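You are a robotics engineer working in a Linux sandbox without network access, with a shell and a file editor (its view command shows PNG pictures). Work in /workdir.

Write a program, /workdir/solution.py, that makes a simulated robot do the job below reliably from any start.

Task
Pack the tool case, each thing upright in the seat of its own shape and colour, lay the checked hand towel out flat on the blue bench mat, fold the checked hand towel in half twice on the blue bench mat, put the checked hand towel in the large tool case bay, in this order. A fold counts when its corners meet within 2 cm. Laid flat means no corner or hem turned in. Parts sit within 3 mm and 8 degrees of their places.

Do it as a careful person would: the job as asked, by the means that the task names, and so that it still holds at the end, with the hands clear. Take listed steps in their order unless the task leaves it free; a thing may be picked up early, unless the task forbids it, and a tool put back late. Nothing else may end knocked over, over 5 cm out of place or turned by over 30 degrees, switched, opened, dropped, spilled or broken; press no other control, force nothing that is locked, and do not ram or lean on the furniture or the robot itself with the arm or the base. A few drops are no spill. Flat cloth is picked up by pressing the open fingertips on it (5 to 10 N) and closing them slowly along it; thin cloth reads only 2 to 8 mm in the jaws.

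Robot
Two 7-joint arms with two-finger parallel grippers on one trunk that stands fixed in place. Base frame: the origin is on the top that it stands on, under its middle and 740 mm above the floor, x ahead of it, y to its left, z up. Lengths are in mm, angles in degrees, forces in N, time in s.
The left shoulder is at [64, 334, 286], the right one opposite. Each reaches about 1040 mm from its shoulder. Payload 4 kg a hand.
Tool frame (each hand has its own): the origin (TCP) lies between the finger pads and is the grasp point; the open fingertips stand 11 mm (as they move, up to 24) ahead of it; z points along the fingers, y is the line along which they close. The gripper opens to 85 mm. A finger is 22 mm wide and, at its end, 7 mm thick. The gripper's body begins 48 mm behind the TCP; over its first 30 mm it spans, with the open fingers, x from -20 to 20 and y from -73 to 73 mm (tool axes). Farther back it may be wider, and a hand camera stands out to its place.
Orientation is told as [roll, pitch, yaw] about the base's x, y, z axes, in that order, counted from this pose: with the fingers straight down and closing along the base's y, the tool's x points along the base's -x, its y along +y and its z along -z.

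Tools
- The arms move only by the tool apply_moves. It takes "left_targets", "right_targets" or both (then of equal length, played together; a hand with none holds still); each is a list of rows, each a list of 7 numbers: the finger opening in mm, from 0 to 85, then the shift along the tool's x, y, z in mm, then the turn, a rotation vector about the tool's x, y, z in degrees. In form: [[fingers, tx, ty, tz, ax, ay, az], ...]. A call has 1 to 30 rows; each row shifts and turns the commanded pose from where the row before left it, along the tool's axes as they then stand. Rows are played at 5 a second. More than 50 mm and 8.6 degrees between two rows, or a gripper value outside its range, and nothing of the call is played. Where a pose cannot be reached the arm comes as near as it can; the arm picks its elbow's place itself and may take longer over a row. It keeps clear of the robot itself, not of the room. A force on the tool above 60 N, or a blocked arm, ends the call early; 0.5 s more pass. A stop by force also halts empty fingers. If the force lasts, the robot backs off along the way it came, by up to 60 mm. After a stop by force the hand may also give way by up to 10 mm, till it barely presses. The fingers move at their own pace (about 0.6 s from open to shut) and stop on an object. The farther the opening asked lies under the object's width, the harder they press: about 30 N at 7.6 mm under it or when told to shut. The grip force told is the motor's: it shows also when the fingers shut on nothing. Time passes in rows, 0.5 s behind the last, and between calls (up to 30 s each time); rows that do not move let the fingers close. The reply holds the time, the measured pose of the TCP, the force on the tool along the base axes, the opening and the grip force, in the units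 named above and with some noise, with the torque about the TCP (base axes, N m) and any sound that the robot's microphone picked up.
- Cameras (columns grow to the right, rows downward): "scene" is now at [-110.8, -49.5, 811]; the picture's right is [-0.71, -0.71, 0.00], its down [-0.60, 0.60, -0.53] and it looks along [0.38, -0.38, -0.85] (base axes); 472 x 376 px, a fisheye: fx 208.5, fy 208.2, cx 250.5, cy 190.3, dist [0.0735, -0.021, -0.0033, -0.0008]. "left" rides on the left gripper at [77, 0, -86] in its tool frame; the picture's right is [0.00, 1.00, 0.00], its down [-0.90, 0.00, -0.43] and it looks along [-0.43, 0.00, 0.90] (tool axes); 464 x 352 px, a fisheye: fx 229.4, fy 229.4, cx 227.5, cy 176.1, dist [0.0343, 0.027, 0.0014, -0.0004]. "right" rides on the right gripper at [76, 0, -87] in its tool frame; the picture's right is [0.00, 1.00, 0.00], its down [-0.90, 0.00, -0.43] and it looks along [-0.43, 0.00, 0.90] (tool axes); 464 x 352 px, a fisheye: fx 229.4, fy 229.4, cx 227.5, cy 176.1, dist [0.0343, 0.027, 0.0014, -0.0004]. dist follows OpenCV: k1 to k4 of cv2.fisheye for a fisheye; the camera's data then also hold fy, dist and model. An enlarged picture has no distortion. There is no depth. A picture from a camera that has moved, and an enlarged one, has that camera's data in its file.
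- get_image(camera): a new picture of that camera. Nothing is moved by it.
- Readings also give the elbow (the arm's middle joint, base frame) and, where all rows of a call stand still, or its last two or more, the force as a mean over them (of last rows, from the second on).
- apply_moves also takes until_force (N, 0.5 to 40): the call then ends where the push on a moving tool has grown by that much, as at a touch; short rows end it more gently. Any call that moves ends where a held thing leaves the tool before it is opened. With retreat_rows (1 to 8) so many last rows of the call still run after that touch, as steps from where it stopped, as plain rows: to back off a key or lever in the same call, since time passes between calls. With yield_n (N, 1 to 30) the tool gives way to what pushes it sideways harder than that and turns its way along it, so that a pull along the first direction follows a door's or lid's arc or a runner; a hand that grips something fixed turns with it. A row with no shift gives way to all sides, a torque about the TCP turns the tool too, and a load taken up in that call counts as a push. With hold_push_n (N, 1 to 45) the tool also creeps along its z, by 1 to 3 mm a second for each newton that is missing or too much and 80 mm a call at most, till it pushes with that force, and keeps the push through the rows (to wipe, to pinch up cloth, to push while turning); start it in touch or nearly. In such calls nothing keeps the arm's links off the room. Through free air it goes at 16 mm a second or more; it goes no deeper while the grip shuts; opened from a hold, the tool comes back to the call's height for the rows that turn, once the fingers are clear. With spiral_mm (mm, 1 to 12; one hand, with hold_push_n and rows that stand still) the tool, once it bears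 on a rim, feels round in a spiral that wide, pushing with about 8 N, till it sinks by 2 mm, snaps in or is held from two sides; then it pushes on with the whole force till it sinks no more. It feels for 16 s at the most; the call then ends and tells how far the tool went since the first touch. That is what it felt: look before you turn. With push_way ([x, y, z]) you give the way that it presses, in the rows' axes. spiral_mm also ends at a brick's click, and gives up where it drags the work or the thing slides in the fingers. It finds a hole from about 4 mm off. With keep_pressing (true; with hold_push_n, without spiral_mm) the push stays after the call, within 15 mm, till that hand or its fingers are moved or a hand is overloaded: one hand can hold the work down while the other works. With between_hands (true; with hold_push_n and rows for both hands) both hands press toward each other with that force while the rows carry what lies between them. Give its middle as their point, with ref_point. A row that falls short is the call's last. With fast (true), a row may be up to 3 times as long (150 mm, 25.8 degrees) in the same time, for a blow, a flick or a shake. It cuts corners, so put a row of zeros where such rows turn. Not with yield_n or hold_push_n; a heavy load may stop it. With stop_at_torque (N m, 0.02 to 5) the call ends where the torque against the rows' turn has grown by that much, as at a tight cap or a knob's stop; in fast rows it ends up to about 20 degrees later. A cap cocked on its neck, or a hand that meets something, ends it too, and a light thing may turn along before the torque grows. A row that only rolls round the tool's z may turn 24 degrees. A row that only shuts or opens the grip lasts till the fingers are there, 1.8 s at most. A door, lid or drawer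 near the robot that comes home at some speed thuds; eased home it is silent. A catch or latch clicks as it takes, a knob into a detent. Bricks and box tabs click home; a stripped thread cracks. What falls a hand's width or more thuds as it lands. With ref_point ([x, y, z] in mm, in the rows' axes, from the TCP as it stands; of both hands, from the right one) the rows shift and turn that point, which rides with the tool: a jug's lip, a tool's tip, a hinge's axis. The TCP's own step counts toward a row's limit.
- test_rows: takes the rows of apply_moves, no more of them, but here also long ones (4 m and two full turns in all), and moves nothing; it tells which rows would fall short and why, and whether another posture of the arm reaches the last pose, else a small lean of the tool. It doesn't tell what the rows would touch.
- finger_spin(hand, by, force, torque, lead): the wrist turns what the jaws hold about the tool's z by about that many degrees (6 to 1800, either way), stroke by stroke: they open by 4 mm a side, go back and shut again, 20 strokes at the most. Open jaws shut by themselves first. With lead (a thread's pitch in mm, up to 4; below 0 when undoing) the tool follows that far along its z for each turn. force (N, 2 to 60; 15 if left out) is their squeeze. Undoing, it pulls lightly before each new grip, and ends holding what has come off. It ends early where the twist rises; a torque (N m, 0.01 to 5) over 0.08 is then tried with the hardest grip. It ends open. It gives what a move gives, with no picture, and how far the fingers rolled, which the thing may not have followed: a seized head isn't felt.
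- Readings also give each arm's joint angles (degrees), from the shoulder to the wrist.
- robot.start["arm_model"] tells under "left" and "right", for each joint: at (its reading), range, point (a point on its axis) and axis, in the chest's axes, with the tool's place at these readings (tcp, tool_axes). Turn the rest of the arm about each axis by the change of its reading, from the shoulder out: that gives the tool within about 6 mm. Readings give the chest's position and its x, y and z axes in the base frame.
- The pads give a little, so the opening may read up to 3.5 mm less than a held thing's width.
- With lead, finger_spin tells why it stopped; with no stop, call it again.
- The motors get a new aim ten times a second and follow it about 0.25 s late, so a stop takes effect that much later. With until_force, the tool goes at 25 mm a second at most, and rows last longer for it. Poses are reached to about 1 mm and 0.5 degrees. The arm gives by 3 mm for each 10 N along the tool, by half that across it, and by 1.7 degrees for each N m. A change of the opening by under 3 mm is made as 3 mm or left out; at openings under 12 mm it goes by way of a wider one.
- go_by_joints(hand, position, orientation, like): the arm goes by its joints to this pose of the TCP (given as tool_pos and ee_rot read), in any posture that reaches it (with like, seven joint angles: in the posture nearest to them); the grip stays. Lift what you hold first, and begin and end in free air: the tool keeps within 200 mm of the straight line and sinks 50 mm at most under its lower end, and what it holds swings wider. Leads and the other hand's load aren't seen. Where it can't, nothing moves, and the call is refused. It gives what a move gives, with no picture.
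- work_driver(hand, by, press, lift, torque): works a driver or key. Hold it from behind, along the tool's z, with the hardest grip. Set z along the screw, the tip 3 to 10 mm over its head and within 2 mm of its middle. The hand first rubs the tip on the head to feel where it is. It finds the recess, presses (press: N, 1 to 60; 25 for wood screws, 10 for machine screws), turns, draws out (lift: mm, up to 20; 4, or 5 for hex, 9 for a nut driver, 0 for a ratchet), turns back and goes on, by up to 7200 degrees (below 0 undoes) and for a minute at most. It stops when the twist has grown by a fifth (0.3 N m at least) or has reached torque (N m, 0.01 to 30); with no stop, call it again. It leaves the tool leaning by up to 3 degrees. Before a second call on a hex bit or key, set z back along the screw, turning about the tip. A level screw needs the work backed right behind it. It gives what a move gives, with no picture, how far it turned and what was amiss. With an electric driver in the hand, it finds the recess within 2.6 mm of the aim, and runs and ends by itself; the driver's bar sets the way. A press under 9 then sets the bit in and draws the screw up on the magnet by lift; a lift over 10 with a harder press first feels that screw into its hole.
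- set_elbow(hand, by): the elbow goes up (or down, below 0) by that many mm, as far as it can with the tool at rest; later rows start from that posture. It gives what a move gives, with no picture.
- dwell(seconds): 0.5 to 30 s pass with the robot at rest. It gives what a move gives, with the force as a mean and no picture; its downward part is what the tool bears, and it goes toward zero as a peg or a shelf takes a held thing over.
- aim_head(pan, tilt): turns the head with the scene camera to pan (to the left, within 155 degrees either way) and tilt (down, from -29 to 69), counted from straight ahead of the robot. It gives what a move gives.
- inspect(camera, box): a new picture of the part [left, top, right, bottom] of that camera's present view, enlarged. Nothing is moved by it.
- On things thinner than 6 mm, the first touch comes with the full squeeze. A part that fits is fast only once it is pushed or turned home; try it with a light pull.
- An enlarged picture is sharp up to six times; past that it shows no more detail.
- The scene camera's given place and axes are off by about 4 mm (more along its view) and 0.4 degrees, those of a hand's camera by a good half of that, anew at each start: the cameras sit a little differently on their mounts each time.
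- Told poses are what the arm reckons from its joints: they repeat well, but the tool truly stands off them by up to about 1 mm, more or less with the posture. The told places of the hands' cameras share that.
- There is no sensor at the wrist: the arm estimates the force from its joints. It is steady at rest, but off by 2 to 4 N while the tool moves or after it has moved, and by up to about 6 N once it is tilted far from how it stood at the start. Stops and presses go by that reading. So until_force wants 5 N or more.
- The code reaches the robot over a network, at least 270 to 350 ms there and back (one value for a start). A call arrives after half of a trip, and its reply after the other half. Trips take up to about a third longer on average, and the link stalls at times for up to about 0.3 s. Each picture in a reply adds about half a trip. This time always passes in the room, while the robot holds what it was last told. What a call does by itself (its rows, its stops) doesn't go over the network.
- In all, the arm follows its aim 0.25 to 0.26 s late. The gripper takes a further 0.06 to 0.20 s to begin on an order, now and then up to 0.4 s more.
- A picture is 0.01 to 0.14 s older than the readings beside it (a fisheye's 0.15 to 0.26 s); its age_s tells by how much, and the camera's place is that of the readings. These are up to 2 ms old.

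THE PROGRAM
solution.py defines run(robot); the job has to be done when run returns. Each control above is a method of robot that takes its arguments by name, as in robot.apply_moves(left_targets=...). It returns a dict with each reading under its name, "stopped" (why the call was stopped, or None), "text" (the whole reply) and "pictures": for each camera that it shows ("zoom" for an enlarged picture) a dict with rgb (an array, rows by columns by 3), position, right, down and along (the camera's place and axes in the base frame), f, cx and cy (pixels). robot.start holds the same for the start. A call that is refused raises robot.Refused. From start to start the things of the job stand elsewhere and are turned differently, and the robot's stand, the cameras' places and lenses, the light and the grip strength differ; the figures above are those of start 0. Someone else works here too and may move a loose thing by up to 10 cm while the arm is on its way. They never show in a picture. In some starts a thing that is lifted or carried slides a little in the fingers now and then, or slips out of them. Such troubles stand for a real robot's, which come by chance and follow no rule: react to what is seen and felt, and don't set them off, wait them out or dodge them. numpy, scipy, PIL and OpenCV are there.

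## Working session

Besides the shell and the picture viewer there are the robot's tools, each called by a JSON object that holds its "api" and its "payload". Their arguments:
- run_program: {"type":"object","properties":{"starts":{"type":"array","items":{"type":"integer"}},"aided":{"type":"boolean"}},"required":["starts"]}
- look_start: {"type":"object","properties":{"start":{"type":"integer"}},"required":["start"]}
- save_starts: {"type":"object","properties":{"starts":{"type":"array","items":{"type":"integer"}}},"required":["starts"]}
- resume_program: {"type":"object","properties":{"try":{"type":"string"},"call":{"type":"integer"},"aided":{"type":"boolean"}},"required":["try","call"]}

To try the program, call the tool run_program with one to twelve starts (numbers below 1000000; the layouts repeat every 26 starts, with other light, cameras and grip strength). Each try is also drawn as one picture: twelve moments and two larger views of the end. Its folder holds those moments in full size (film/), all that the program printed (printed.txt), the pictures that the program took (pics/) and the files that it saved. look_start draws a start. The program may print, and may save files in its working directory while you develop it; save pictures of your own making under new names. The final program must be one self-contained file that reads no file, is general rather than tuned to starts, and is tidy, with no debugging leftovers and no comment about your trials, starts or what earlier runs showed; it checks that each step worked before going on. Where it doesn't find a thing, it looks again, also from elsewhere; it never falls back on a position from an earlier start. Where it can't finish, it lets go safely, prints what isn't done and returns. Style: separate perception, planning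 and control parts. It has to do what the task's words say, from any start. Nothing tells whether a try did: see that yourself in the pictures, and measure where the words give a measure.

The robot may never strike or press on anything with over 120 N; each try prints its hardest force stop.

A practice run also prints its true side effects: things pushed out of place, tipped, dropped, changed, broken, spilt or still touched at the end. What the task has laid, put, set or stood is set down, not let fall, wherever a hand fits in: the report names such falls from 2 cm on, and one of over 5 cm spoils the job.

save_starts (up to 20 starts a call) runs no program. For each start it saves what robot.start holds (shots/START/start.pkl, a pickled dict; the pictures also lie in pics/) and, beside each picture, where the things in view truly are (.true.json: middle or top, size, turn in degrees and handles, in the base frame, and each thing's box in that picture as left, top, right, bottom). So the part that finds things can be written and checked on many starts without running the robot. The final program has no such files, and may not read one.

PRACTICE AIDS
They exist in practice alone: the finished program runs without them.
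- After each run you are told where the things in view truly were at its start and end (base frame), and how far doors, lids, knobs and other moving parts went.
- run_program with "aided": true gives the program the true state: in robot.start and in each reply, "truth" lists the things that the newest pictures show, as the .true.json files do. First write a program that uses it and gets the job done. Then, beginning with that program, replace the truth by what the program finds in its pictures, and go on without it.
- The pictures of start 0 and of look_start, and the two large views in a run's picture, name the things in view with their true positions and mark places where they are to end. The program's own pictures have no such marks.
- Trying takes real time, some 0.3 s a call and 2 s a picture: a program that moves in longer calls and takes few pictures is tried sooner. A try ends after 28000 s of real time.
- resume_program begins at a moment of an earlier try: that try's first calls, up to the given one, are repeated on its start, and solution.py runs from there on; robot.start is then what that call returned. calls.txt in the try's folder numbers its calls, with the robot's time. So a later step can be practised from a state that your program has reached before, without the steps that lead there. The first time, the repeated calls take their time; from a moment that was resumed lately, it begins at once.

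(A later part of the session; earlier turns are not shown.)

```bash
cd /workdir; cat src/a_base.py src/d_towel_see.py src/g_control.py
```

```text
"""Pack the tool case, then spread, fold and stow the checked hand towel.

All work is done in a bench frame that is found from the blue mat: it shares the
base frame's origin and z, and its first axis runs along the mat toward the case.
Lengths are in mm, angles in degrees, forces in N.
"""
from contextlib import suppress
from dataclasses import dataclass, replace
from functools import cached_property, lru_cache
from itertools import permutations

import cv2
import numpy as np
from scipy.ndimage import gaussian_filter1d, minimum_filter1d
from scipy.optimize import least_squares
from scipy.spatial.transform import Rotation


# =============================================================================
# The things of the job, and plain geometry
# =============================================================================

@dataclass(frozen=True)
class Kind:
    """A part: its footprint, its heights and how it and its seat look."""
    name: str
    length: float
    width: float
    body: float          # height of the body that the fingers can hold
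    height: float        # height with knob, posts or prongs
    coloured_from: float  # the part shows its own colour from this height up
    hue: float = None    # None for white and grey things
    spread: float = 13   # how far the hue strays with the light
    round: bool = False
    posts: bool = False  # gold posts on top


KINDS = (
    Kind("meter battery", 46, 26, 17, 17, 0, hue=268, spread=24),
    Kind("tape roll", 50, 50, 19, 19, 0, hue=230, round=True),
    Kind("flux tin", 38, 38, 22, 22, 16, hue=30, spread=14, round=True),
    Kind("fuse carton", 46, 26, 24, 24, 0, hue=128, spread=36),
    Kind("aerial splitter", 52, 30, 18, 28, 17, posts=True),
    Kind("solder reel", 28, 28, 30, 30, 28, hue=359, spread=16, round=True),
    Kind("signal finder", 82, 52, 28, 34, 0, hue=53, spread=15),
    Kind("power adaptor", 68, 40, 30, 46, 29),
)

MAT = Kind("bench mat", 456, 336, 3, 3, 0, hue=209)
CASE = Kind("tool case", 330, 250, 36, 36, 0)
CASE_FLOOR, CASE_WALL, BAY_LENGTH = 5.0, 5.0, 172.0
RIM_TOP, RIM_PLAY = 15.0, 1.5


def unit(angle):
    angle = np.radians(angle)
    return np.stack([np.cos(angle), np.sin(angle)], -1)


def heading(vector):
    return np.degrees(np.arctan2(vector[..., 1], vector[..., 0]))


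def wrap(angle, period=360.0):
    return (angle + period / 2) % period - period / 2


def turned(points, angle):
    """Points in the plane, turned about the origin; both arguments broadcast."""
    c, s = np.cos(np.radians(angle)), np.sin(np.radians(angle))
    x, y = points[..., 0], points[..., 1]
    return np.stack([c * x - s * y, s * x + c * y], -1)


def norm(vectors):
    return np.linalg.norm(vectors, axis=-1)


def at_height(points, z):
    points = np.asarray(points, float)
    return np.concatenate([points, np.broadcast_to(z, points.shape[:-1])[..., None]], -1)


def about_z(angle):
    return Rotation.from_euler("z", angle, degrees=True).as_matrix()


@dataclass(eq=False)
class Placed:
    """Where a part or its seat is: middle, direction of its length, height of its foot."""
    kind: Kind
    at: np.ndarray
    yaw: float = 0.0
    foot: float = 0.0
    score: float = 0.0

    def outward(self, points):
        """From the thing's own axes to the bench's."""
        return self.at + turned(np.asarray(points, float), self.yaw)

    def inward(self, points):
        return turned(points - self.at, -self.yaw)

    def beyond(self, points):
        """How far points in the plane lie outside the footprint; below 0 inside."""
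        local = self.inward(points)
        if self.kind.round:
            return norm(local) - self.kind.length / 2
        over = np.abs(local) - np.array([self.kind.length, self.kind.width]) / 2
        return norm(np.maximum(over, 0)) + np.minimum(over.max(-1), 0)


def outline(kind, count=64):
    """Points round a part's footprint, with their outward normals."""
    if kind.round:
        normals = unit(np.arange(count) * 360.0 / count)
        return normals * kind.length / 2, normals
    half = np.array([kind.length, kind.width]) / 2
    points, normals = [], []
    for axis in (0, 1):
        share = half[1 - axis] / half.sum()
        along = np.linspace(-1, 1, max(4, round(count * share / 2))) * (half[1 - axis] - 3)
        for sign in (-1, 1):
            normal = np.eye(2)[axis] * sign
            points.append(normal * half + np.outer(along, np.eye(2)[1 - axis]))
            normals.append(np.tile(normal, (len(along), 1)))
    return np.vstack(points), np.vstack(normals)


@dataclass(frozen=True, eq=False)
class Pose:
    """A hand's pose and opening.

    psi is the way that the hand's camera looks; it is not wrapped, so it also tells how
    far the wrist is wound. lean is the way and the angle of the fingers off straight down.
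    """
    at: np.ndarray
    psi: float
    lean: np.ndarray = (0.0, 0.0)
    grip: float = 85.0

    @staticmethod
    def of(vector):
        return Pose(vector[:3], vector[3], vector[4:6], vector[6])

    @staticmethod
    def by_tips(point, z, psi, lean=(0.0, 0.0), grip=0.0):
        """The pose that has the middle of the fingertips over a point, at this height."""
        return Pose(at_height(point, z), psi, np.array(lean, float), grip).backed(tip_reach(grip))

    def tips(self):
        return self.backed(-tip_reach(self.grip)).at

    def vector(self):
        return np.array([*self.at, self.psi, *self.lean, self.grip], float)

    def axes(self):
        tilt = Rotation.from_rotvec([self.lean[1], -self.lean[0], 0], degrees=True).as_matrix()
        return tilt @ about_z(self.psi) @ FINGERS_DOWN

    def but(self, z=None, **changes):
        pose = replace(self, **changes)
        return pose if z is None else replace(pose, at=at_height(pose.at[:2], z))

    def shifted(self, x=0.0, y=0.0, z=0.0):
        return self.but(at=np.add(self.at, [x, y, z]))

    def backed(self, distance):
        return self.but(at=self.at - distance * self.axes()[:, 2])

    def carried(self, source, target, turn):
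        """The pose that takes what is held from one foot point to another, upright."""
        return self.but(at=target + about_z(turn) @ (self.at - source), psi=self.psi + turn,
                        lean=turned(np.asarray(self.lean, float), turn))


HANDS = ("left", "right")
FINGERS_DOWN = np.diag([-1.0, 1.0, -1.0])
HAND_CAMERA = np.array([75.7, 0.0, -86.2])


def tip_reach(opening):
    """How far the fingertips stand ahead of the TCP: they swing forward as they close."""
    return 11 + 0.93 * (np.sqrt(57.15 ** 2 - (opening / 2 - 5) ** 2) - 43.1)


# =============================================================================
# Perception: the towel
# =============================================================================

TOWEL_LENGTH, TOWEL_WIDTH, STRIPE = 393.0, 271.0, 8.0
TOWEL_DIAGONAL = float(np.hypot(TOWEL_LENGTH, TOWEL_WIDTH))
ALONG, ACROSS = np.eye(2)


def redness(rgb):
    return np.log(rgb[..., 0] + 12) - np.log(rgb[..., 1] + 12)


def towel_mask(plan, mat):
    """The largest patch of red checks, with the pale stripes between and beside them."""
    rgb = plan.blur(plan.rgb, 0.6 * plan.step)
    red = plan.opened((hue_likeness(rgb, 0, 17, 0.4) > 0.5) & plan.seen, 3)
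    near = cv2.dilate(red.astype(np.uint8), plan.disc(2 * STRIPE + 4)) > 0
    pink = redness(rgb) > max(redness(plan.view.bench).item(), 0.0) + 0.1
    on_mat = (mat.beyond(plan.grid) < -4) & (chroma(rgb)[..., 0] > -0.2)
    mask = plan.closed(red | plan.opened(near & (pink | on_mat) & plan.seen, 4), 1.6 * STRIPE)
    patches = plan.blobs(mask, 1500)
    return plan.filled(patches[0]) if patches else None


@dataclass(eq=False)
class Tip:
    """A point of the towel's outline, the two sides that run from it, and how like hems they are."""
    at: np.ndarray
    sides: np.ndarray
    hems: np.ndarray

    @property
    def inward(self):
        return unit(heading(self.sides.sum(0)))

    @property
    def angle(self):
        return np.degrees(np.arccos(np.clip(self.sides[0] @ self.sides[1], -1, 1)))

    @property
    def sure(self):
        """0 to 1: how likely this is a corner of the towel and not of a fold."""
        square = ramp(abs(self.angle - 88), 35, 12)
        return float(max(self.hems.min() * (0.6 + 0.4 * square), 0.45 * self.hems.max() * ramp(self.angle, 100, 65)))


class Cloth:
    """The towel as it is seen from above."""

    def __init__(self, plan, mask):
        self.plan, self.mask = plan, mask
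        ring = plan.blobs(mask, 0)[0]
        ring = ring if cv2.contourArea(ring.astype(np.float32), True) > 0 else ring[::-1]
        ring = gaussian_filter1d(ring, 1.5 / plan.step, axis=0, mode="wrap")
        run = np.r_[0, np.cumsum(norm(np.diff(ring, axis=0)))]
        self.outline = np.stack([np.interp(np.arange(0, run[-1], 2.0), run, column) for column in ring.T], -1)
        self.middle = plan.grid[mask].mean(0)
        self.spread = area(self.outline) / (TOWEL_LENGTH * TOWEL_WIDTH)
        around = cv2.dilate(mask.astype(np.uint8), plan.disc(3 * plan.step)) > 0
        self.whole = plan.seen[around].all() and around[1:-1, 1:-1].sum() == around.sum()

    @staticmethod
    def find(view, middle, size, mat, z=8.0):
        plan = Plan(view, middle, size, z, float(np.clip(size / 500, 1.0, 3.0)))
        mask = towel_mask(plan, mat)
        return None if mask is None else Cloth(plan, mask)

    def covers(self, points):
        return self.plan.sample(self.mask, points) > 0.5

    def corners(self, way):
        """The corners of an outline with four straight sides, anticlockwise; the first side runs about this way."""
        middle, _, _, yaw = rectangle(self.outline)
        yaw = heading(way) + wrap(yaw - heading(way), 90)
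        lines = []
        for quarter in range(4):
            x, y = turned(self.outline - middle, -yaw - 90 * quarter).T
            side = self.outline[(np.abs(x) < 0.85 * x.max()) & (y < 0.6 * y.min())]
            lines.append(cv2.fitLine(side.astype(np.float32), cv2.DIST_L1, 0, 0.01, 0.01).reshape(2, 2))
        return np.array([point + way * np.linalg.solve(np.stack([way, -other_way], 1), other - point)[0]
                         for (way, point), (other_way, other) in zip(lines, np.roll(lines, 1, 0))], float)

    def depth_to_edge(self, near, inward):
        """How far inward of a point the outline is met; None where it isn't to be seen."""
        depths = np.arange(-50.0, 50.0, 0.5)
        lines = near + np.outer(depths, inward) + np.arange(-8, 9, 2)[:, None, None] * turned(inward, 90)
        on, seen = self.covers(lines), self.plan.sample(self.plan.seen, lines) > 0.5
        found = [depths[first] for first, row in zip(on.argmax(1), seen) if first > 8 and row[first - 8]]
        return np.median(found) if len(found) >= 5 else None

    def turned_in(self, corner):
        """How far the outline stays short of a corner."""
        return norm(self.outline - corner).min()

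    def long_sides(self):
        """The ends of both long sides of a towel that is all but spread; the cloth lies to the left of each."""
        if self.spread < 0.84:
            return []
        corners = self.corners(unit(rectangle(self.outline)[3]))
        sides = np.stack([unit(heading(np.roll(corners, step, 0) - corners)) for step in (1, -1)], 1)
        tips = [Tip(corner, pair, np.ones(2)) for corner, pair in zip(corners, sides)]
        return [tips[:2], tips[2:]]

    def neatness(self, a, b):
        """Up to 3: how straight and full a long side is, and how square its corners are."""
        sure = sum(max((tip.sure for tip in self.tips if norm(tip.at - end.at) < 18), default=0.0) for end in (a, b))
        short = abs(norm(b.at - a.at) - TOWEL_LENGTH) / 20 + (self.turned_in(a.at) + self.turned_in(b.at)) / 15
        return sure + self.hem_between(a.at, b.at, a.sides[1]) - short

    def lies_flat(self):
        """Whether the outline is the towel's full rectangle, with no corner or hem turned in."""
        middle, length, width, yaw = rectangle(self.outline)
        local = turned(self.outline - middle, -yaw)
        corners = np.array([[-1, -1], [1, -1], [1, 1], [-1, 1]]) * [length / 2, width / 2]
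        missing = max(norm(local - corner).min() for corner in corners)
        return self.spread > 0.94 and missing < 18 and length > TOWEL_LENGTH - 10 and width > TOWEL_WIDTH - 10

    def lies_folded(self, length, width):
        """Whether the outline is a filled rectangle of about this size."""
        corners = self.corners(ALONG)
        sides = norm(np.roll(corners, -1, 0) - corners).reshape(2, 2)
        over = sides[:, np.argsort(-sides.sum(0))] - [length, width]
        return bool(np.all((over > -22) & (over < 22))) and area(self.outline) > 0.93 * area(corners)

    def lies_on(self, mat):
        return mat.beyond(self.outline).max() < 0

    @cached_property
    def stripes(self):
        """The slope of the pattern at each cell; none at the outline."""
        plan = self.plan
        smooth = plan.blur(redness(plan.rgb), 1.3)
        inner = cv2.erode(self.mask.astype(np.uint8), plan.disc(7))
        return np.dstack(np.gradient(smooth)[::-1]) * inner[..., None]

    def runs_with_stripes(self, points, way):
        """0 to 1: whether the stripes at these points run this way, as they do beside a hem."""
        slopes = self.plan.sample(self.stripes, points).reshape(-1, 2)
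        weight, off = norm(slopes) ** 2, wrap(heading(slopes) - heading(way) - 90, 180)
        return float(ramp(weight @ np.exp(-(off / 14) ** 2) / (weight.sum() + 1e-6), 0.1, 0.3))

    def hem_between(self, start, end, inward):
        """How much of the way between two points the stripes run along it."""
        line = np.linspace(start, end, 120)
        band = line + np.arange(4.0, 34.0, 2.0)[:, None, None] * inward
        return np.mean([self.runs_with_stripes(part, end - start) for part in np.split(band, 6, axis=1)])

    @cached_property
    def tips(self):
        ring, count = self.outline, len(self.outline)
        back, ahead = np.roll(ring, 13, 0) - ring, np.roll(ring, -13, 0) - ring
        angle = (heading(back) - heading(ahead)) % 360
        tips = []
        for index in np.flatnonzero((angle < 132) & (angle == minimum_filter1d(angle, 17, mode="wrap"))):
            sides, hems = [], []
            for sign in (-1, 1):
                side = ring[(index + sign * np.arange(3, 22)) % count]
                way = unit(heading(side[-7:].mean(0) - side[:7].mean(0)))
                inside = side + np.arange(4.0, 28.0, 1.5)[:, None, None] * turned(way, 90 * sign)
                sides.append(way)
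                hems.append(self.runs_with_stripes(inside, way))
            tips.append(Tip(ring[index], np.array(sides), np.array(hems)))
        return tips


# =============================================================================
# Control: arms and cameras
# =============================================================================

class Trouble(Exception):
    """A step didn't work out."""


class Arms:
    """Moves the hands to poses in the bench frame, and takes their cameras' pictures."""

    def __init__(self, robot):
        self.robot, self.state = robot, robot.start
        self.grip = {hand: 85.0 for hand in HANDS}
        self.camera_error = {hand: np.zeros(6) for hand in HANDS}
        self.cameras = {}
        self.set_frame(0.0)

    def set_frame(self, yaw):
        self.frame = about_z(yaw)
        start = self.robot.start
        chest = (np.array(start["chest position"]) @ self.frame, self.frame.T @ np.array(start["chest axes"]).T)
        self.reach = {hand: Reach(start["arm_model"][hand], *chest) for hand in HANDS}
        self.psi = {}

    def pose(self, hand):
        """The hand's measured pose, with the opening that it was last told."""
        turn = Rotation.from_euler("xyz", self.state[hand + "_ee_rot"], degrees=True).as_matrix()
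        axes = self.frame.T @ turn @ FINGERS_DOWN
        lean = unit(heading(axes[:2, 2])) * np.degrees(np.arccos(np.clip(-axes[2, 2], -1, 1)))
        pose = Pose(np.array(self.state[hand + "_tool_pos"]) @ self.frame, 0.0, lean, self.grip[hand])
        spin = FINGERS_DOWN @ pose.axes().T @ axes @ FINGERS_DOWN
        pose = pose.but(psi=heading(spin[:2, 0]))
        if hand not in self.psi:
            return self.reach[hand].unwound(pose)
        return pose.but(psi=self.psi[hand] + wrap(pose.psi - self.psi[hand]))

    def width(self, hand):
        return self.state[hand + "_gripper_width"]

    def force(self, hand):
        return np.array(self.state[hand + "_contact_force"]) @ self.frame

    def _steps(self, paths, step, turn):
        """Waypoints cut into rows that both hands play together, each list led by the present pose."""
        lines = {hand: [self.pose(hand).vector()] for hand in paths}
        for targets in zip(*paths.values()):
            changes = {hand: target.vector() - lines[hand][-1] for hand, target in zip(paths, targets)}
            count = max(max(norm(c[:3]) / step, (abs(c[3]) + norm(c[4:6])) / turn) for c in changes.values())
            count = max(1, int(np.ceil(count - 0.03)))
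            for hand, change in changes.items():
                lines[hand] += list(lines[hand][-1] + np.outer(np.arange(1, count + 1) / count, change))
        return {hand: [Pose.of(vector) for vector in line] for hand, line in lines.items()}

    @staticmethod
    def _rows(poses):
        rows = []
        for before, after in zip(poses, poses[1:]):
            axes = before.axes()
            turn = Rotation.from_matrix(axes.T @ after.axes()).as_rotvec(degrees=True)
            rows.append([float(x) for x in (np.clip(after.grip, 0, 85), *((after.at - before.at) @ axes), *turn)])
        return rows

    def move(self, paths, step=45.0, **options):
        """Play each hand's list of poses; False if the move was stopped on the way."""
        lines = self._steps(paths, step, 8.0)
        count = len(next(iter(lines.values()))) - 1
        for first in range(0, count, 30):
            chunk = {hand: line[first:first + 31] for hand, line in lines.items()}
            self.state = self.robot.apply_moves(
                **{hand + "_targets": self._rows(poses) for hand, poses in chunk.items()}, **options)
            for hand, poses in chunk.items():
                self.grip[hand], self.psi[hand] = poses[-1].grip, poses[len(poses) // 2].psi
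            if self.state["stopped"]:
                return False
        return True

    def go(self, paths, step=45.0):
        """A move through free air."""
        if not self.move(paths, step):
            raise Trouble(f"a move was stopped: {self.state['stopped']}")

    def rest(self):
        self.state = self.robot.dwell(seconds=0.5)

    def settle(self, hand, pose):
        """Go to a pose, and once more if the hand comes to rest beside it."""
        for _ in range(3):
            self.go({hand: [pose]}, 25.0)
            now = self.pose(hand)
            if norm((now.at - pose.at)[:2]) < 0.8 and abs(now.psi - pose.psi) < 1:
                break

    def raise_elbow(self, hand):
        """Undo the sideways drift of the elbow that long ways leave behind."""
        if abs(self.state[hand + "_joint angles"][2]) > 25:
            with suppress(self.robot.Refused):
                self.state = self.robot.set_elbow(hand=hand, by=150)

    def tuck_left_elbow(self):
        """Swing the left elbow toward the middle, away from the wall that it drifts to."""
        joints = list(self.state["left_joint angles"])
        if joints[2] < 3:
            joints[2] += 2.6 * (12 - joints[2])
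            with suppress(self.robot.Refused):
                self.state = self.robot.go_by_joints(hand="left", position=self.state["left_tool_pos"],
                                                     orientation=self.state["left_ee_rot"], like=joints)

    def can(self, paths):
        lines = self._steps(paths, 400.0, 45.0)
        try:
            reply = self.robot.test_rows(**{hand + "_targets": self._rows(line) for hand, line in lines.items()})
        except self.robot.Refused:
            return False
        return "fall short" not in reply["text"]

    def _view(self, picture, camera):
        axes = self.frame.T @ np.array([picture["right"], picture["down"], picture["along"]], float).T
        if camera not in HANDS:
            return View(picture, np.array(picture["position"]) @ self.frame, axes)
        pose = self.pose(camera)
        solids = [pose.at + solid @ pose.axes().T for solid in hand_solids(round(self.width(camera)))[:5]]
        view = View(picture, pose.at + pose.axes() @ HAND_CAMERA, axes, solids)
        return view.corrected(self.camera_error[camera])

    def wide_view(self, camera):
        self.rest()
        view = self._view(self.robot.get_image(camera=camera)["pictures"][camera], camera)
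        if camera in HANDS:
            self.cameras[camera] = (view.picture, self.pose(camera).axes().T @ view.axes)
        return view

    def camera_at(self, hand, pose):
        """The hand's camera as it would stand at a pose."""
        if hand not in self.cameras:
            self.wide_view(hand)
        picture, axes = self.cameras[hand]
        return View(picture, pose.at + pose.axes() @ HAND_CAMERA, pose.axes() @ axes)

    def close_view(self, hand, middle, radius, z=0.0):
        """An enlarged picture of a circle on the bench."""
        camera = self.camera_at(hand, self.pose(hand))
        size = np.array(camera.picture["rgb"].shape[1::-1])
        pixels = np.clip(camera.pixels(at_height(middle + radius * unit(np.arange(0, 360, 30)), z)), 0, size)
        side = np.clip(np.ptp(pixels, axis=0).max(), 60, 320)
        corner = np.clip((pixels.min(0) + pixels.max(0) - side) / 2, 0, size - side)
        box = [int(x) for x in (*corner, *(corner + side))]
        self.rest()
        return self._view(self.robot.inspect(camera=hand, box=box)["pictures"]["zoom"], hand)
```

```bash
cd /workdir; cat dev/harness.py dev/towel_trace.py dev/tail_towel.py dev/build.sh dev/show.sh dev/folds.py dev/cv.py dev/tv.py
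```

```text
# ---------------------------------------------------------------- dev harness
import os, pickle, time, traceback, sys
np.set_printoptions(precision=1, suppress=True, linewidth=220)
cv2.setNumThreads(1)
START = int(os.getcwd().split('start')[-1]) if 'start' in os.getcwd() else 0
_LOG = open('log.txt', 'w'); _T0 = time.time(); _A = [None]; _N = [0]; TRUTH = {}
def log(*a):
    A = _A[0]
    print(f"[{A.state['clock'] if A else 0:.0f}|{time.time()-_T0:.0f}|c{_N[0]}]", *a, file=_LOG, flush=True)
_print = print
def print(*a, **k):
    _print(*a, **k)
    if 'file' not in k: log('PRINT', *a)
def _caller():
    f = sys._getframe(2); names = []
    while f and len(names) < 3:
        if f.f_code.co_name not in ('go', 'move', '_move', 'run', '<lambda>', '_w', 'dev'): names.append(f.f_code.co_name)
        f = f.f_back
    return '<'.join(names[:2])
class Spy:
    def __init__(s, r): s.r = r; s.start = r.start; s.Refused = r.Refused; s.last = None; s.note(r.start)
    def note(s, o):
        for t in o.get('truth', None) or []: TRUTH[t['name']] = t
        s.last = o
    def __getattr__(s, n):
        f = getattr(s.r, n)
        def g(**k):
            _N[0] += 1
            o = f(**k); s.note(o); return o
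        return g
_init = Arms.__init__
def _i(s, r): _init(s, r); _A[0] = s
Arms.__init__ = _i
_mv = Arms.move
def _move(s, paths, step=45.0, **o):
    ok = _mv(s, paths, step, **o)
    extra = [l for l in s.state['text'].split('\n') if l and not l.startswith(('clock', 'left_', 'right_', 'chest', 'head', 'left joints', 'right joints', 'truth'))]
    log(_caller(), *[f"{h[0]} {s.pose(h).vector()} e{(s.pose(h).vector()-paths[h][-1].vector())[:4]} w{s.width(h)} gf{s.state[h+'_gripper_force']} F{s.force(h)} j{np.round(s.state[h+'_joint angles']).astype(int).tolist()} el{(np.array(s.state[h+'_elbow'])@s.frame)[1]:.0f}" for h in paths], (s.state['stopped'] or '')[:90], *[e[:150] for e in extra if not e.startswith('stopped')])
    return ok
Arms.move = _move
_re = Arms.raise_elbow
def _r(s, h):
    a = s.state[h+'_joint angles']; _re(s, h); b = s.state[h+'_joint angles']
    if a is not b: log('elbow', h, np.round(a), np.round(b), s.pose(h).vector())
Arms.raise_elbow = _r
_te = Arms.tuck_left_elbow
def _t(s):
    a = s.state['left_joint angles']; _te(s); b = s.state['left_joint angles']
    if a is not b: log('elbow tuck', np.round(a), np.round(b), s.pose('left').vector())
Arms.tuck_left_elbow = _t
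_can = Arms.can
def _c(s, paths):
    ok = _can(s, paths)
    if not ok: log('cannot', _caller(), [p.vector().round().astype(int).tolist() for h in paths for p in paths[h][:3]], s.robot.last['text'][:260].replace('\n', ' '))
    return ok
Arms.can = _c
def tr(name):
    t = TRUTH.get(name)
    if not t: return None
    F = _A[0].frame
    if 'own_corners' in t: return np.array(t['own_corners']) @ F
    return np.r_[np.array(t['centre']) @ F, t['yaw'] - heading(F[:2, 0]) + (90 if name == 'fuse carton' else 0), t['tilt']]
os.makedirs('views', exist_ok=True)
def _wrapview(name):
    f = getattr(Arms, name)
    def _w(s, *a, **k):
        v = f(s, *a, **k); who = _caller(); fresh = {t['name']: t for t in s.robot.last.get('truth', None) or []}
        pickle.dump(dict(picture=v.picture, position=v.position, axes=v.axes, solids=v.in_the_way, truth=fresh, frame=s.frame, who=who, args=a, pose={h: s.pose(h).vector() for h in HANDS}), open(f'views/{_N[0]:04d}.pkl', 'wb'))
        t = fresh.get('checked hand towel')
        log('view', who, a[0], *([np.round(tr(t['name'])).astype(int).tolist(), 'open', t['lies_open'], 'top', t['top_z']] if t and SHOW_TOWEL[0] else []))
        return v
    setattr(Arms, name, _w)
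SHOW_TOWEL = [False]
_wrapview('wide_view'); _wrapview('close_view')
def _show(p):
    if not isinstance(p, Placed): return p
    t = tr(p.kind.name) if p.kind.name != 'bench mat' else None
    return f"{p.kind.name} {p.at} yaw {p.yaw:.1f} foot {p.foot:.1f} s{p.score:.2f}" + (f" TRUE {t} err {p.at-t[:2]} {wrap(p.yaw-t[3],180):.1f}" if t is not None else '')
def trace(name, show=_show, owner=None):
    f = getattr(owner, name) if owner else globals()[name]
    def _w(*a, **k):
        o = f(*a, **k)
        if o is not None and (owner or sys._getframe(1).f_code.co_name not in ('find_part', 'find_seats', '<dictcomp>', 'find_case') or name == 'mount_error'): log(' ', name, show(o))
        return o
    if owner: setattr(owner, name, _w)
    else: globals()[name] = _w
for _n in ('find_part', 'fit_thing', 'fit_seat', 'find_large'): trace(_n)
trace('find_seats', lambda o: [(k.name.split()[1], p.at.round(1).tolist(), round(p.score, 2)) for k, p in o.items()])
trace('mount_error', lambda o: (o[0].round(2).tolist(), [(k.name.split()[1], p.round(1).tolist()) for k, p in o[1].items()]))
trace('plan', lambda t: f"{t.grip.part.kind.name} grip {t.grip.pose.vector()} -> {t.pose().vector()} cost {t.grip.cost:.1f}/{t.cost:.1f} seated {t.seated}", Packer)
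_run = globals().get('run')
def run(robot):
    try: (globals().get('dev') or _run)(Spy(robot))
    except BaseException:
        log(traceback.format_exc()); _print(traceback.format_exc()[-130:])
    log('end, cpu', time.process_time())
RUN = int(os.path.basename(os.getcwd())[:3]) if 'start' in os.getcwd() else 0
SHOW_TOWEL[0]=True
trace('plan',lambda o:f"{o[0].name} worth {o[0].worth:.2f} "+' '.join(f"{p.at} s{p.tip.sure:.1f} dtrue {norm(tr('checked hand towel')[:,:2]-p.tip.at).min() if TRUTH else -1:.0f}" for p in o[0].pinches if p.tip)+f" body {o[0].body}",Spreader)
trace('look',lambda c:f"spread {c.spread:.2f} flat {c.lies_flat()} rect {np.hstack(rectangle(c.outline))}",TowelHands)
trace('correction',lambda s:s,TowelHands)
def resumed(robot):
    s0=pickle.load(open(f'/workdir/shots/{START%26}/start.pkl','rb'))
    robot.start=dict(robot.r.dwell(seconds=.5),arm_model=s0['arm_model'])
    arms=Arms(robot); arms.set_frame(-45.); bench=Bench(arms)
    for h in HANDS: arms.grip[h]=min(85.,arms.width(h)) if arms.state[h+'_gripper_force']<1.5 else 0.
    bench.mat=Placed(MAT,np.array([425.,44.5])); bench.case=Case(Placed(CASE,np.array([840.,15.6])),{KINDS[0]:Placed(KINDS[0],np.array([950.,0]))})
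    return arms,bench
def corners_now(tag=''):
    if not TRUTH: return log('CORNERS',tag)
    c=tr('checked hand towel'); t=TRUTH['checked hand towel']; d=norm(c[:,None]-c[None]); d2=norm(c[:,None,:2]-c[None,:,:2]); near=d<70
    log('CORNERS',tag,np.round(c).astype(int).tolist(),f"gap3 {d[near].max():.0f} gap2 {d2[near].max():.0f} open {t['lies_open']} top {t['top_z']}")
trace('sighted',lambda s:s.edge,TowelHands)
trace('slide',lambda s:'',Spreader)
_sq=TowelHands.squeeze
def _squeeze(s,hands):
    a=[(s.arms.width(h),s.arms.state[h+'_gripper_force']) for h in hands]
    try: _sq(s,hands)
    finally: log('PINCHED',a,[(s.arms.width(h),s.arms.state[h+'_gripper_force']) for h in hands])
TowelHands.squeeze=_squeeze

def side_view(H,at,psi,r=110,z=10,h='right'):
    arms=H.arms
    p=arms.reach[h].unwound(Pose(at_height(at-150*unit(psi),95),psi,30*unit(psi),85))
    if arms.can({h:over(arms.pose(h),p)}): arms.go({h:over(arms.pose(h),p)}); arms.close_view(h,at,r,z)
def pairs(tag,body):
    """offset of the upper corner from the lower one: outward, sideways(+u or +v), dz"""
    c=tr('checked hand towel'); d=norm(c[:,None]-c[None])+np.eye(4)*999; o=[]
    for i in np.argsort(c[:,0]):
        j=np.argmin(d[i])
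        if (i,j) not in o and (j,i) not in o: o.append((i,j))
    log('PAIRS',tag,[(int(i),int(j),np.round(c[i]).astype(int).tolist(),np.round(c[j]-c[i]).astype(int).tolist()) for i,j in o],'top',TRUTH['checked hand towel']['top_z'])
def scene_snap(arms,at,r=130,z=10):
    if not hasattr(arms,'sv'): arms.sv=arms._view(arms.robot.get_image(camera='scene')['pictures']['scene'],'scene')
    px=arms.sv.pixels(at_height(at+r*unit(np.arange(0,360,45.)),z)); c=px.mean(0); s=max(np.ptp(px,axis=0).max(),60)/2
    arms.robot.inspect(camera='scene',box=[int(x) for x in (*(c-s),*(c+s))])
def pat(H,spots,psi,o=70,f=8):
    arms=H.arms
    P={h:arms.reach[h].eased(arms.reach[h].unwound(Pose(at_height(a,MAT.height+tip_reach(o)+6),psi,grip=o)),12) for h,a in spots.items()}
    arms.go({h:[p.shifted(z=35)] for h,p in P.items()})
    arms.move({h:[p.shifted(z=-4)] for h,p in P.items()},8.,until_force=f)
    arms.go({h:[p.shifted(z=35)] for h,p in P.items()})
def profile(H,at):
    arms=H.arms; p=arms.reach['left'].unwound(Pose(at_height(at-[55,0],110),0.,30*ALONG,85))
    if arms.can({'left':[p]}): arms.go({'left':[p]}); arms.close_view('left',at,75,10)
_sh=TowelJob.shows
def _shows(s,c,k):
    o=_sh(s,c,k); q=c.corners(ALONG)
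    if o or k>1: corners_now(f'step{k} {o} sides {norm(np.roll(q,-1,0)-q).round().astype(int).tolist()}')
    elif c.spread>.85 and TRUTH: t=tr('checked hand towel'); log('NEARLY',np.round(t).astype(int).tolist(),norm(np.roll(t,-1,0)-t).round().astype(int).tolist(),TRUTH['checked hand towel']['lies_open'])
    return o
TowelJob.shows=_shows
def begin(robot):
    arms=Arms(robot); bench=Bench(arms); bench.find_mat(); bench.park('left'); bench.find_case()
    return arms,bench
def dev(robot):
    arms,bench=begin(robot); J=TowelJob(bench); n=[0]; st=J.step
    HEM_END[:]=[[4.,14.,30.][START%3]]
    STOW.update([{},dict(back=65.,lead=0.),dict(inset=45.,back=60.,lead=0.),dict(opening=64.,back=60.,lead=0.)][START%4])
    def step(c):
        n[0]+=1
        if n[0]>13: raise KeyError('enough')
        return st(c)
    J.step=step
    try: J.run()
    except (Trouble,KeyError) as t: print(t)
    print(J.done,n[0])
#!/bin/bash
# build.sh [tail file]: dev build; build.sh final: clean build
cd /workdir
if [ "$1" = final ]; then cat src/*.py > solution.py; else cat src/*.py dev/harness.py dev/towel_trace.py $1 > solution.py; fi
python3 -m py_compile solution.py
#!/bin/bash
# show.sh RUN n : key log lines and the last n zoom pictures
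cd /workdir; grep -E "CORNERS|PAIRS| gap|PINCH|Trouble|Error|reach|  look|NOTE" runs/$1/log.txt | cut -c1-200
python3 dev/mont.py 4 ${3:-380} $(ls runs/$1/pics/*zoom.png | tail -$2)
import sys,glob,re
for d in sorted(glob.glob(f'/workdir/runs/{sys.argv[1]}_*'),key=lambda d:int(d.split('start')[1])):
    st=0; last=None
    for l in open(d+'/log.txt'):
        c=re.search(r'\|c(\d+)\]',l); c=c[1] if c else ''
        if m:=re.search(r'CORNERS step(\d) (\w)\w+ sides (\[.*?\]) (\[\[.*\]\]) gap3 (\d+) gap2 (\d+) open (\S+) top (\S+)',l):
            if last==c: continue
            last=c; st=int(m[1]) if m[2]=='T' else 0
            print(d.split('start')[1],'c'+c,m[1]+m[2],m[3].replace(' ',''),m[4].replace(' ',''),*( [m[5],m[6]] if m[1]>'1' else []),'top',m[8][:-2])
        elif st and 'PINCHED' in l: print('     pinch',re.findall(r'\((\S+), \S+\)',l.split('] [')[1]),end=' ')
        elif st and 'sighted' in l: print('  edge',re.sub(' +',' ',l.split('sighted')[1].strip()),end='')
        elif st and 'PRINT' in l: print('!',l.split(': ')[-1].strip()[:30]); st=0
# cv.py cols size run start:call ... : the look at this call, plain
from tw import *
ims=[]
for a in sys.argv[4:]:
    s,c=a.split(':'); d=LV(f'/workdir/runs/{sys.argv[3]}_start{s}/views/{int(c):04d}.pkl'); _,mid,rad=d['args'][:3]
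    c=Cloth.find(d['view'],mid,2*rad+80,MATP); c.tips=[]; ims.append(draw(c,TR(d,'checked hand towel'),a))
mont(ims,'/workdir/view/a.png',int(sys.argv[1]),int(sys.argv[2]))
# tv.py cols size run_start[:first[:count]] ... : overhead looks of the towel
from tw import *
import re
ims=[]
for a in sys.argv[3:]:
    r,*k=a.split(':'); fs=[]
    for f in sorted(glob.glob(f'/workdir/runs/{r}/views/*.pkl')):
        d=LV(f)
        if d['who'].startswith('look') and not d['view'].wide: fs.append((f,d))
    k0=int(k[0]) if k else 0; fs=fs[k0:k0+int(k[1])] if len(k)>1 else fs[k0:]
    for f,d in fs:
        _,mid,rad=d['args'][:3]; c=Cloth.find(d['view'],mid,2*rad+80,MATP)
        if c is None or not c.whole: continue
        h=holds(c,MATP)[:1]
        ims.append(draw(c,TR(d,'checked hand towel'),r.split('start')[1]+':'+f[-7:-4]+' '+(h[0].name[:4] if h else ''),[p.at for x in h for p in x.pinches]))
mont(ims,'/workdir/view/a.png',int(sys.argv[1]),int(sys.argv[2]))
```

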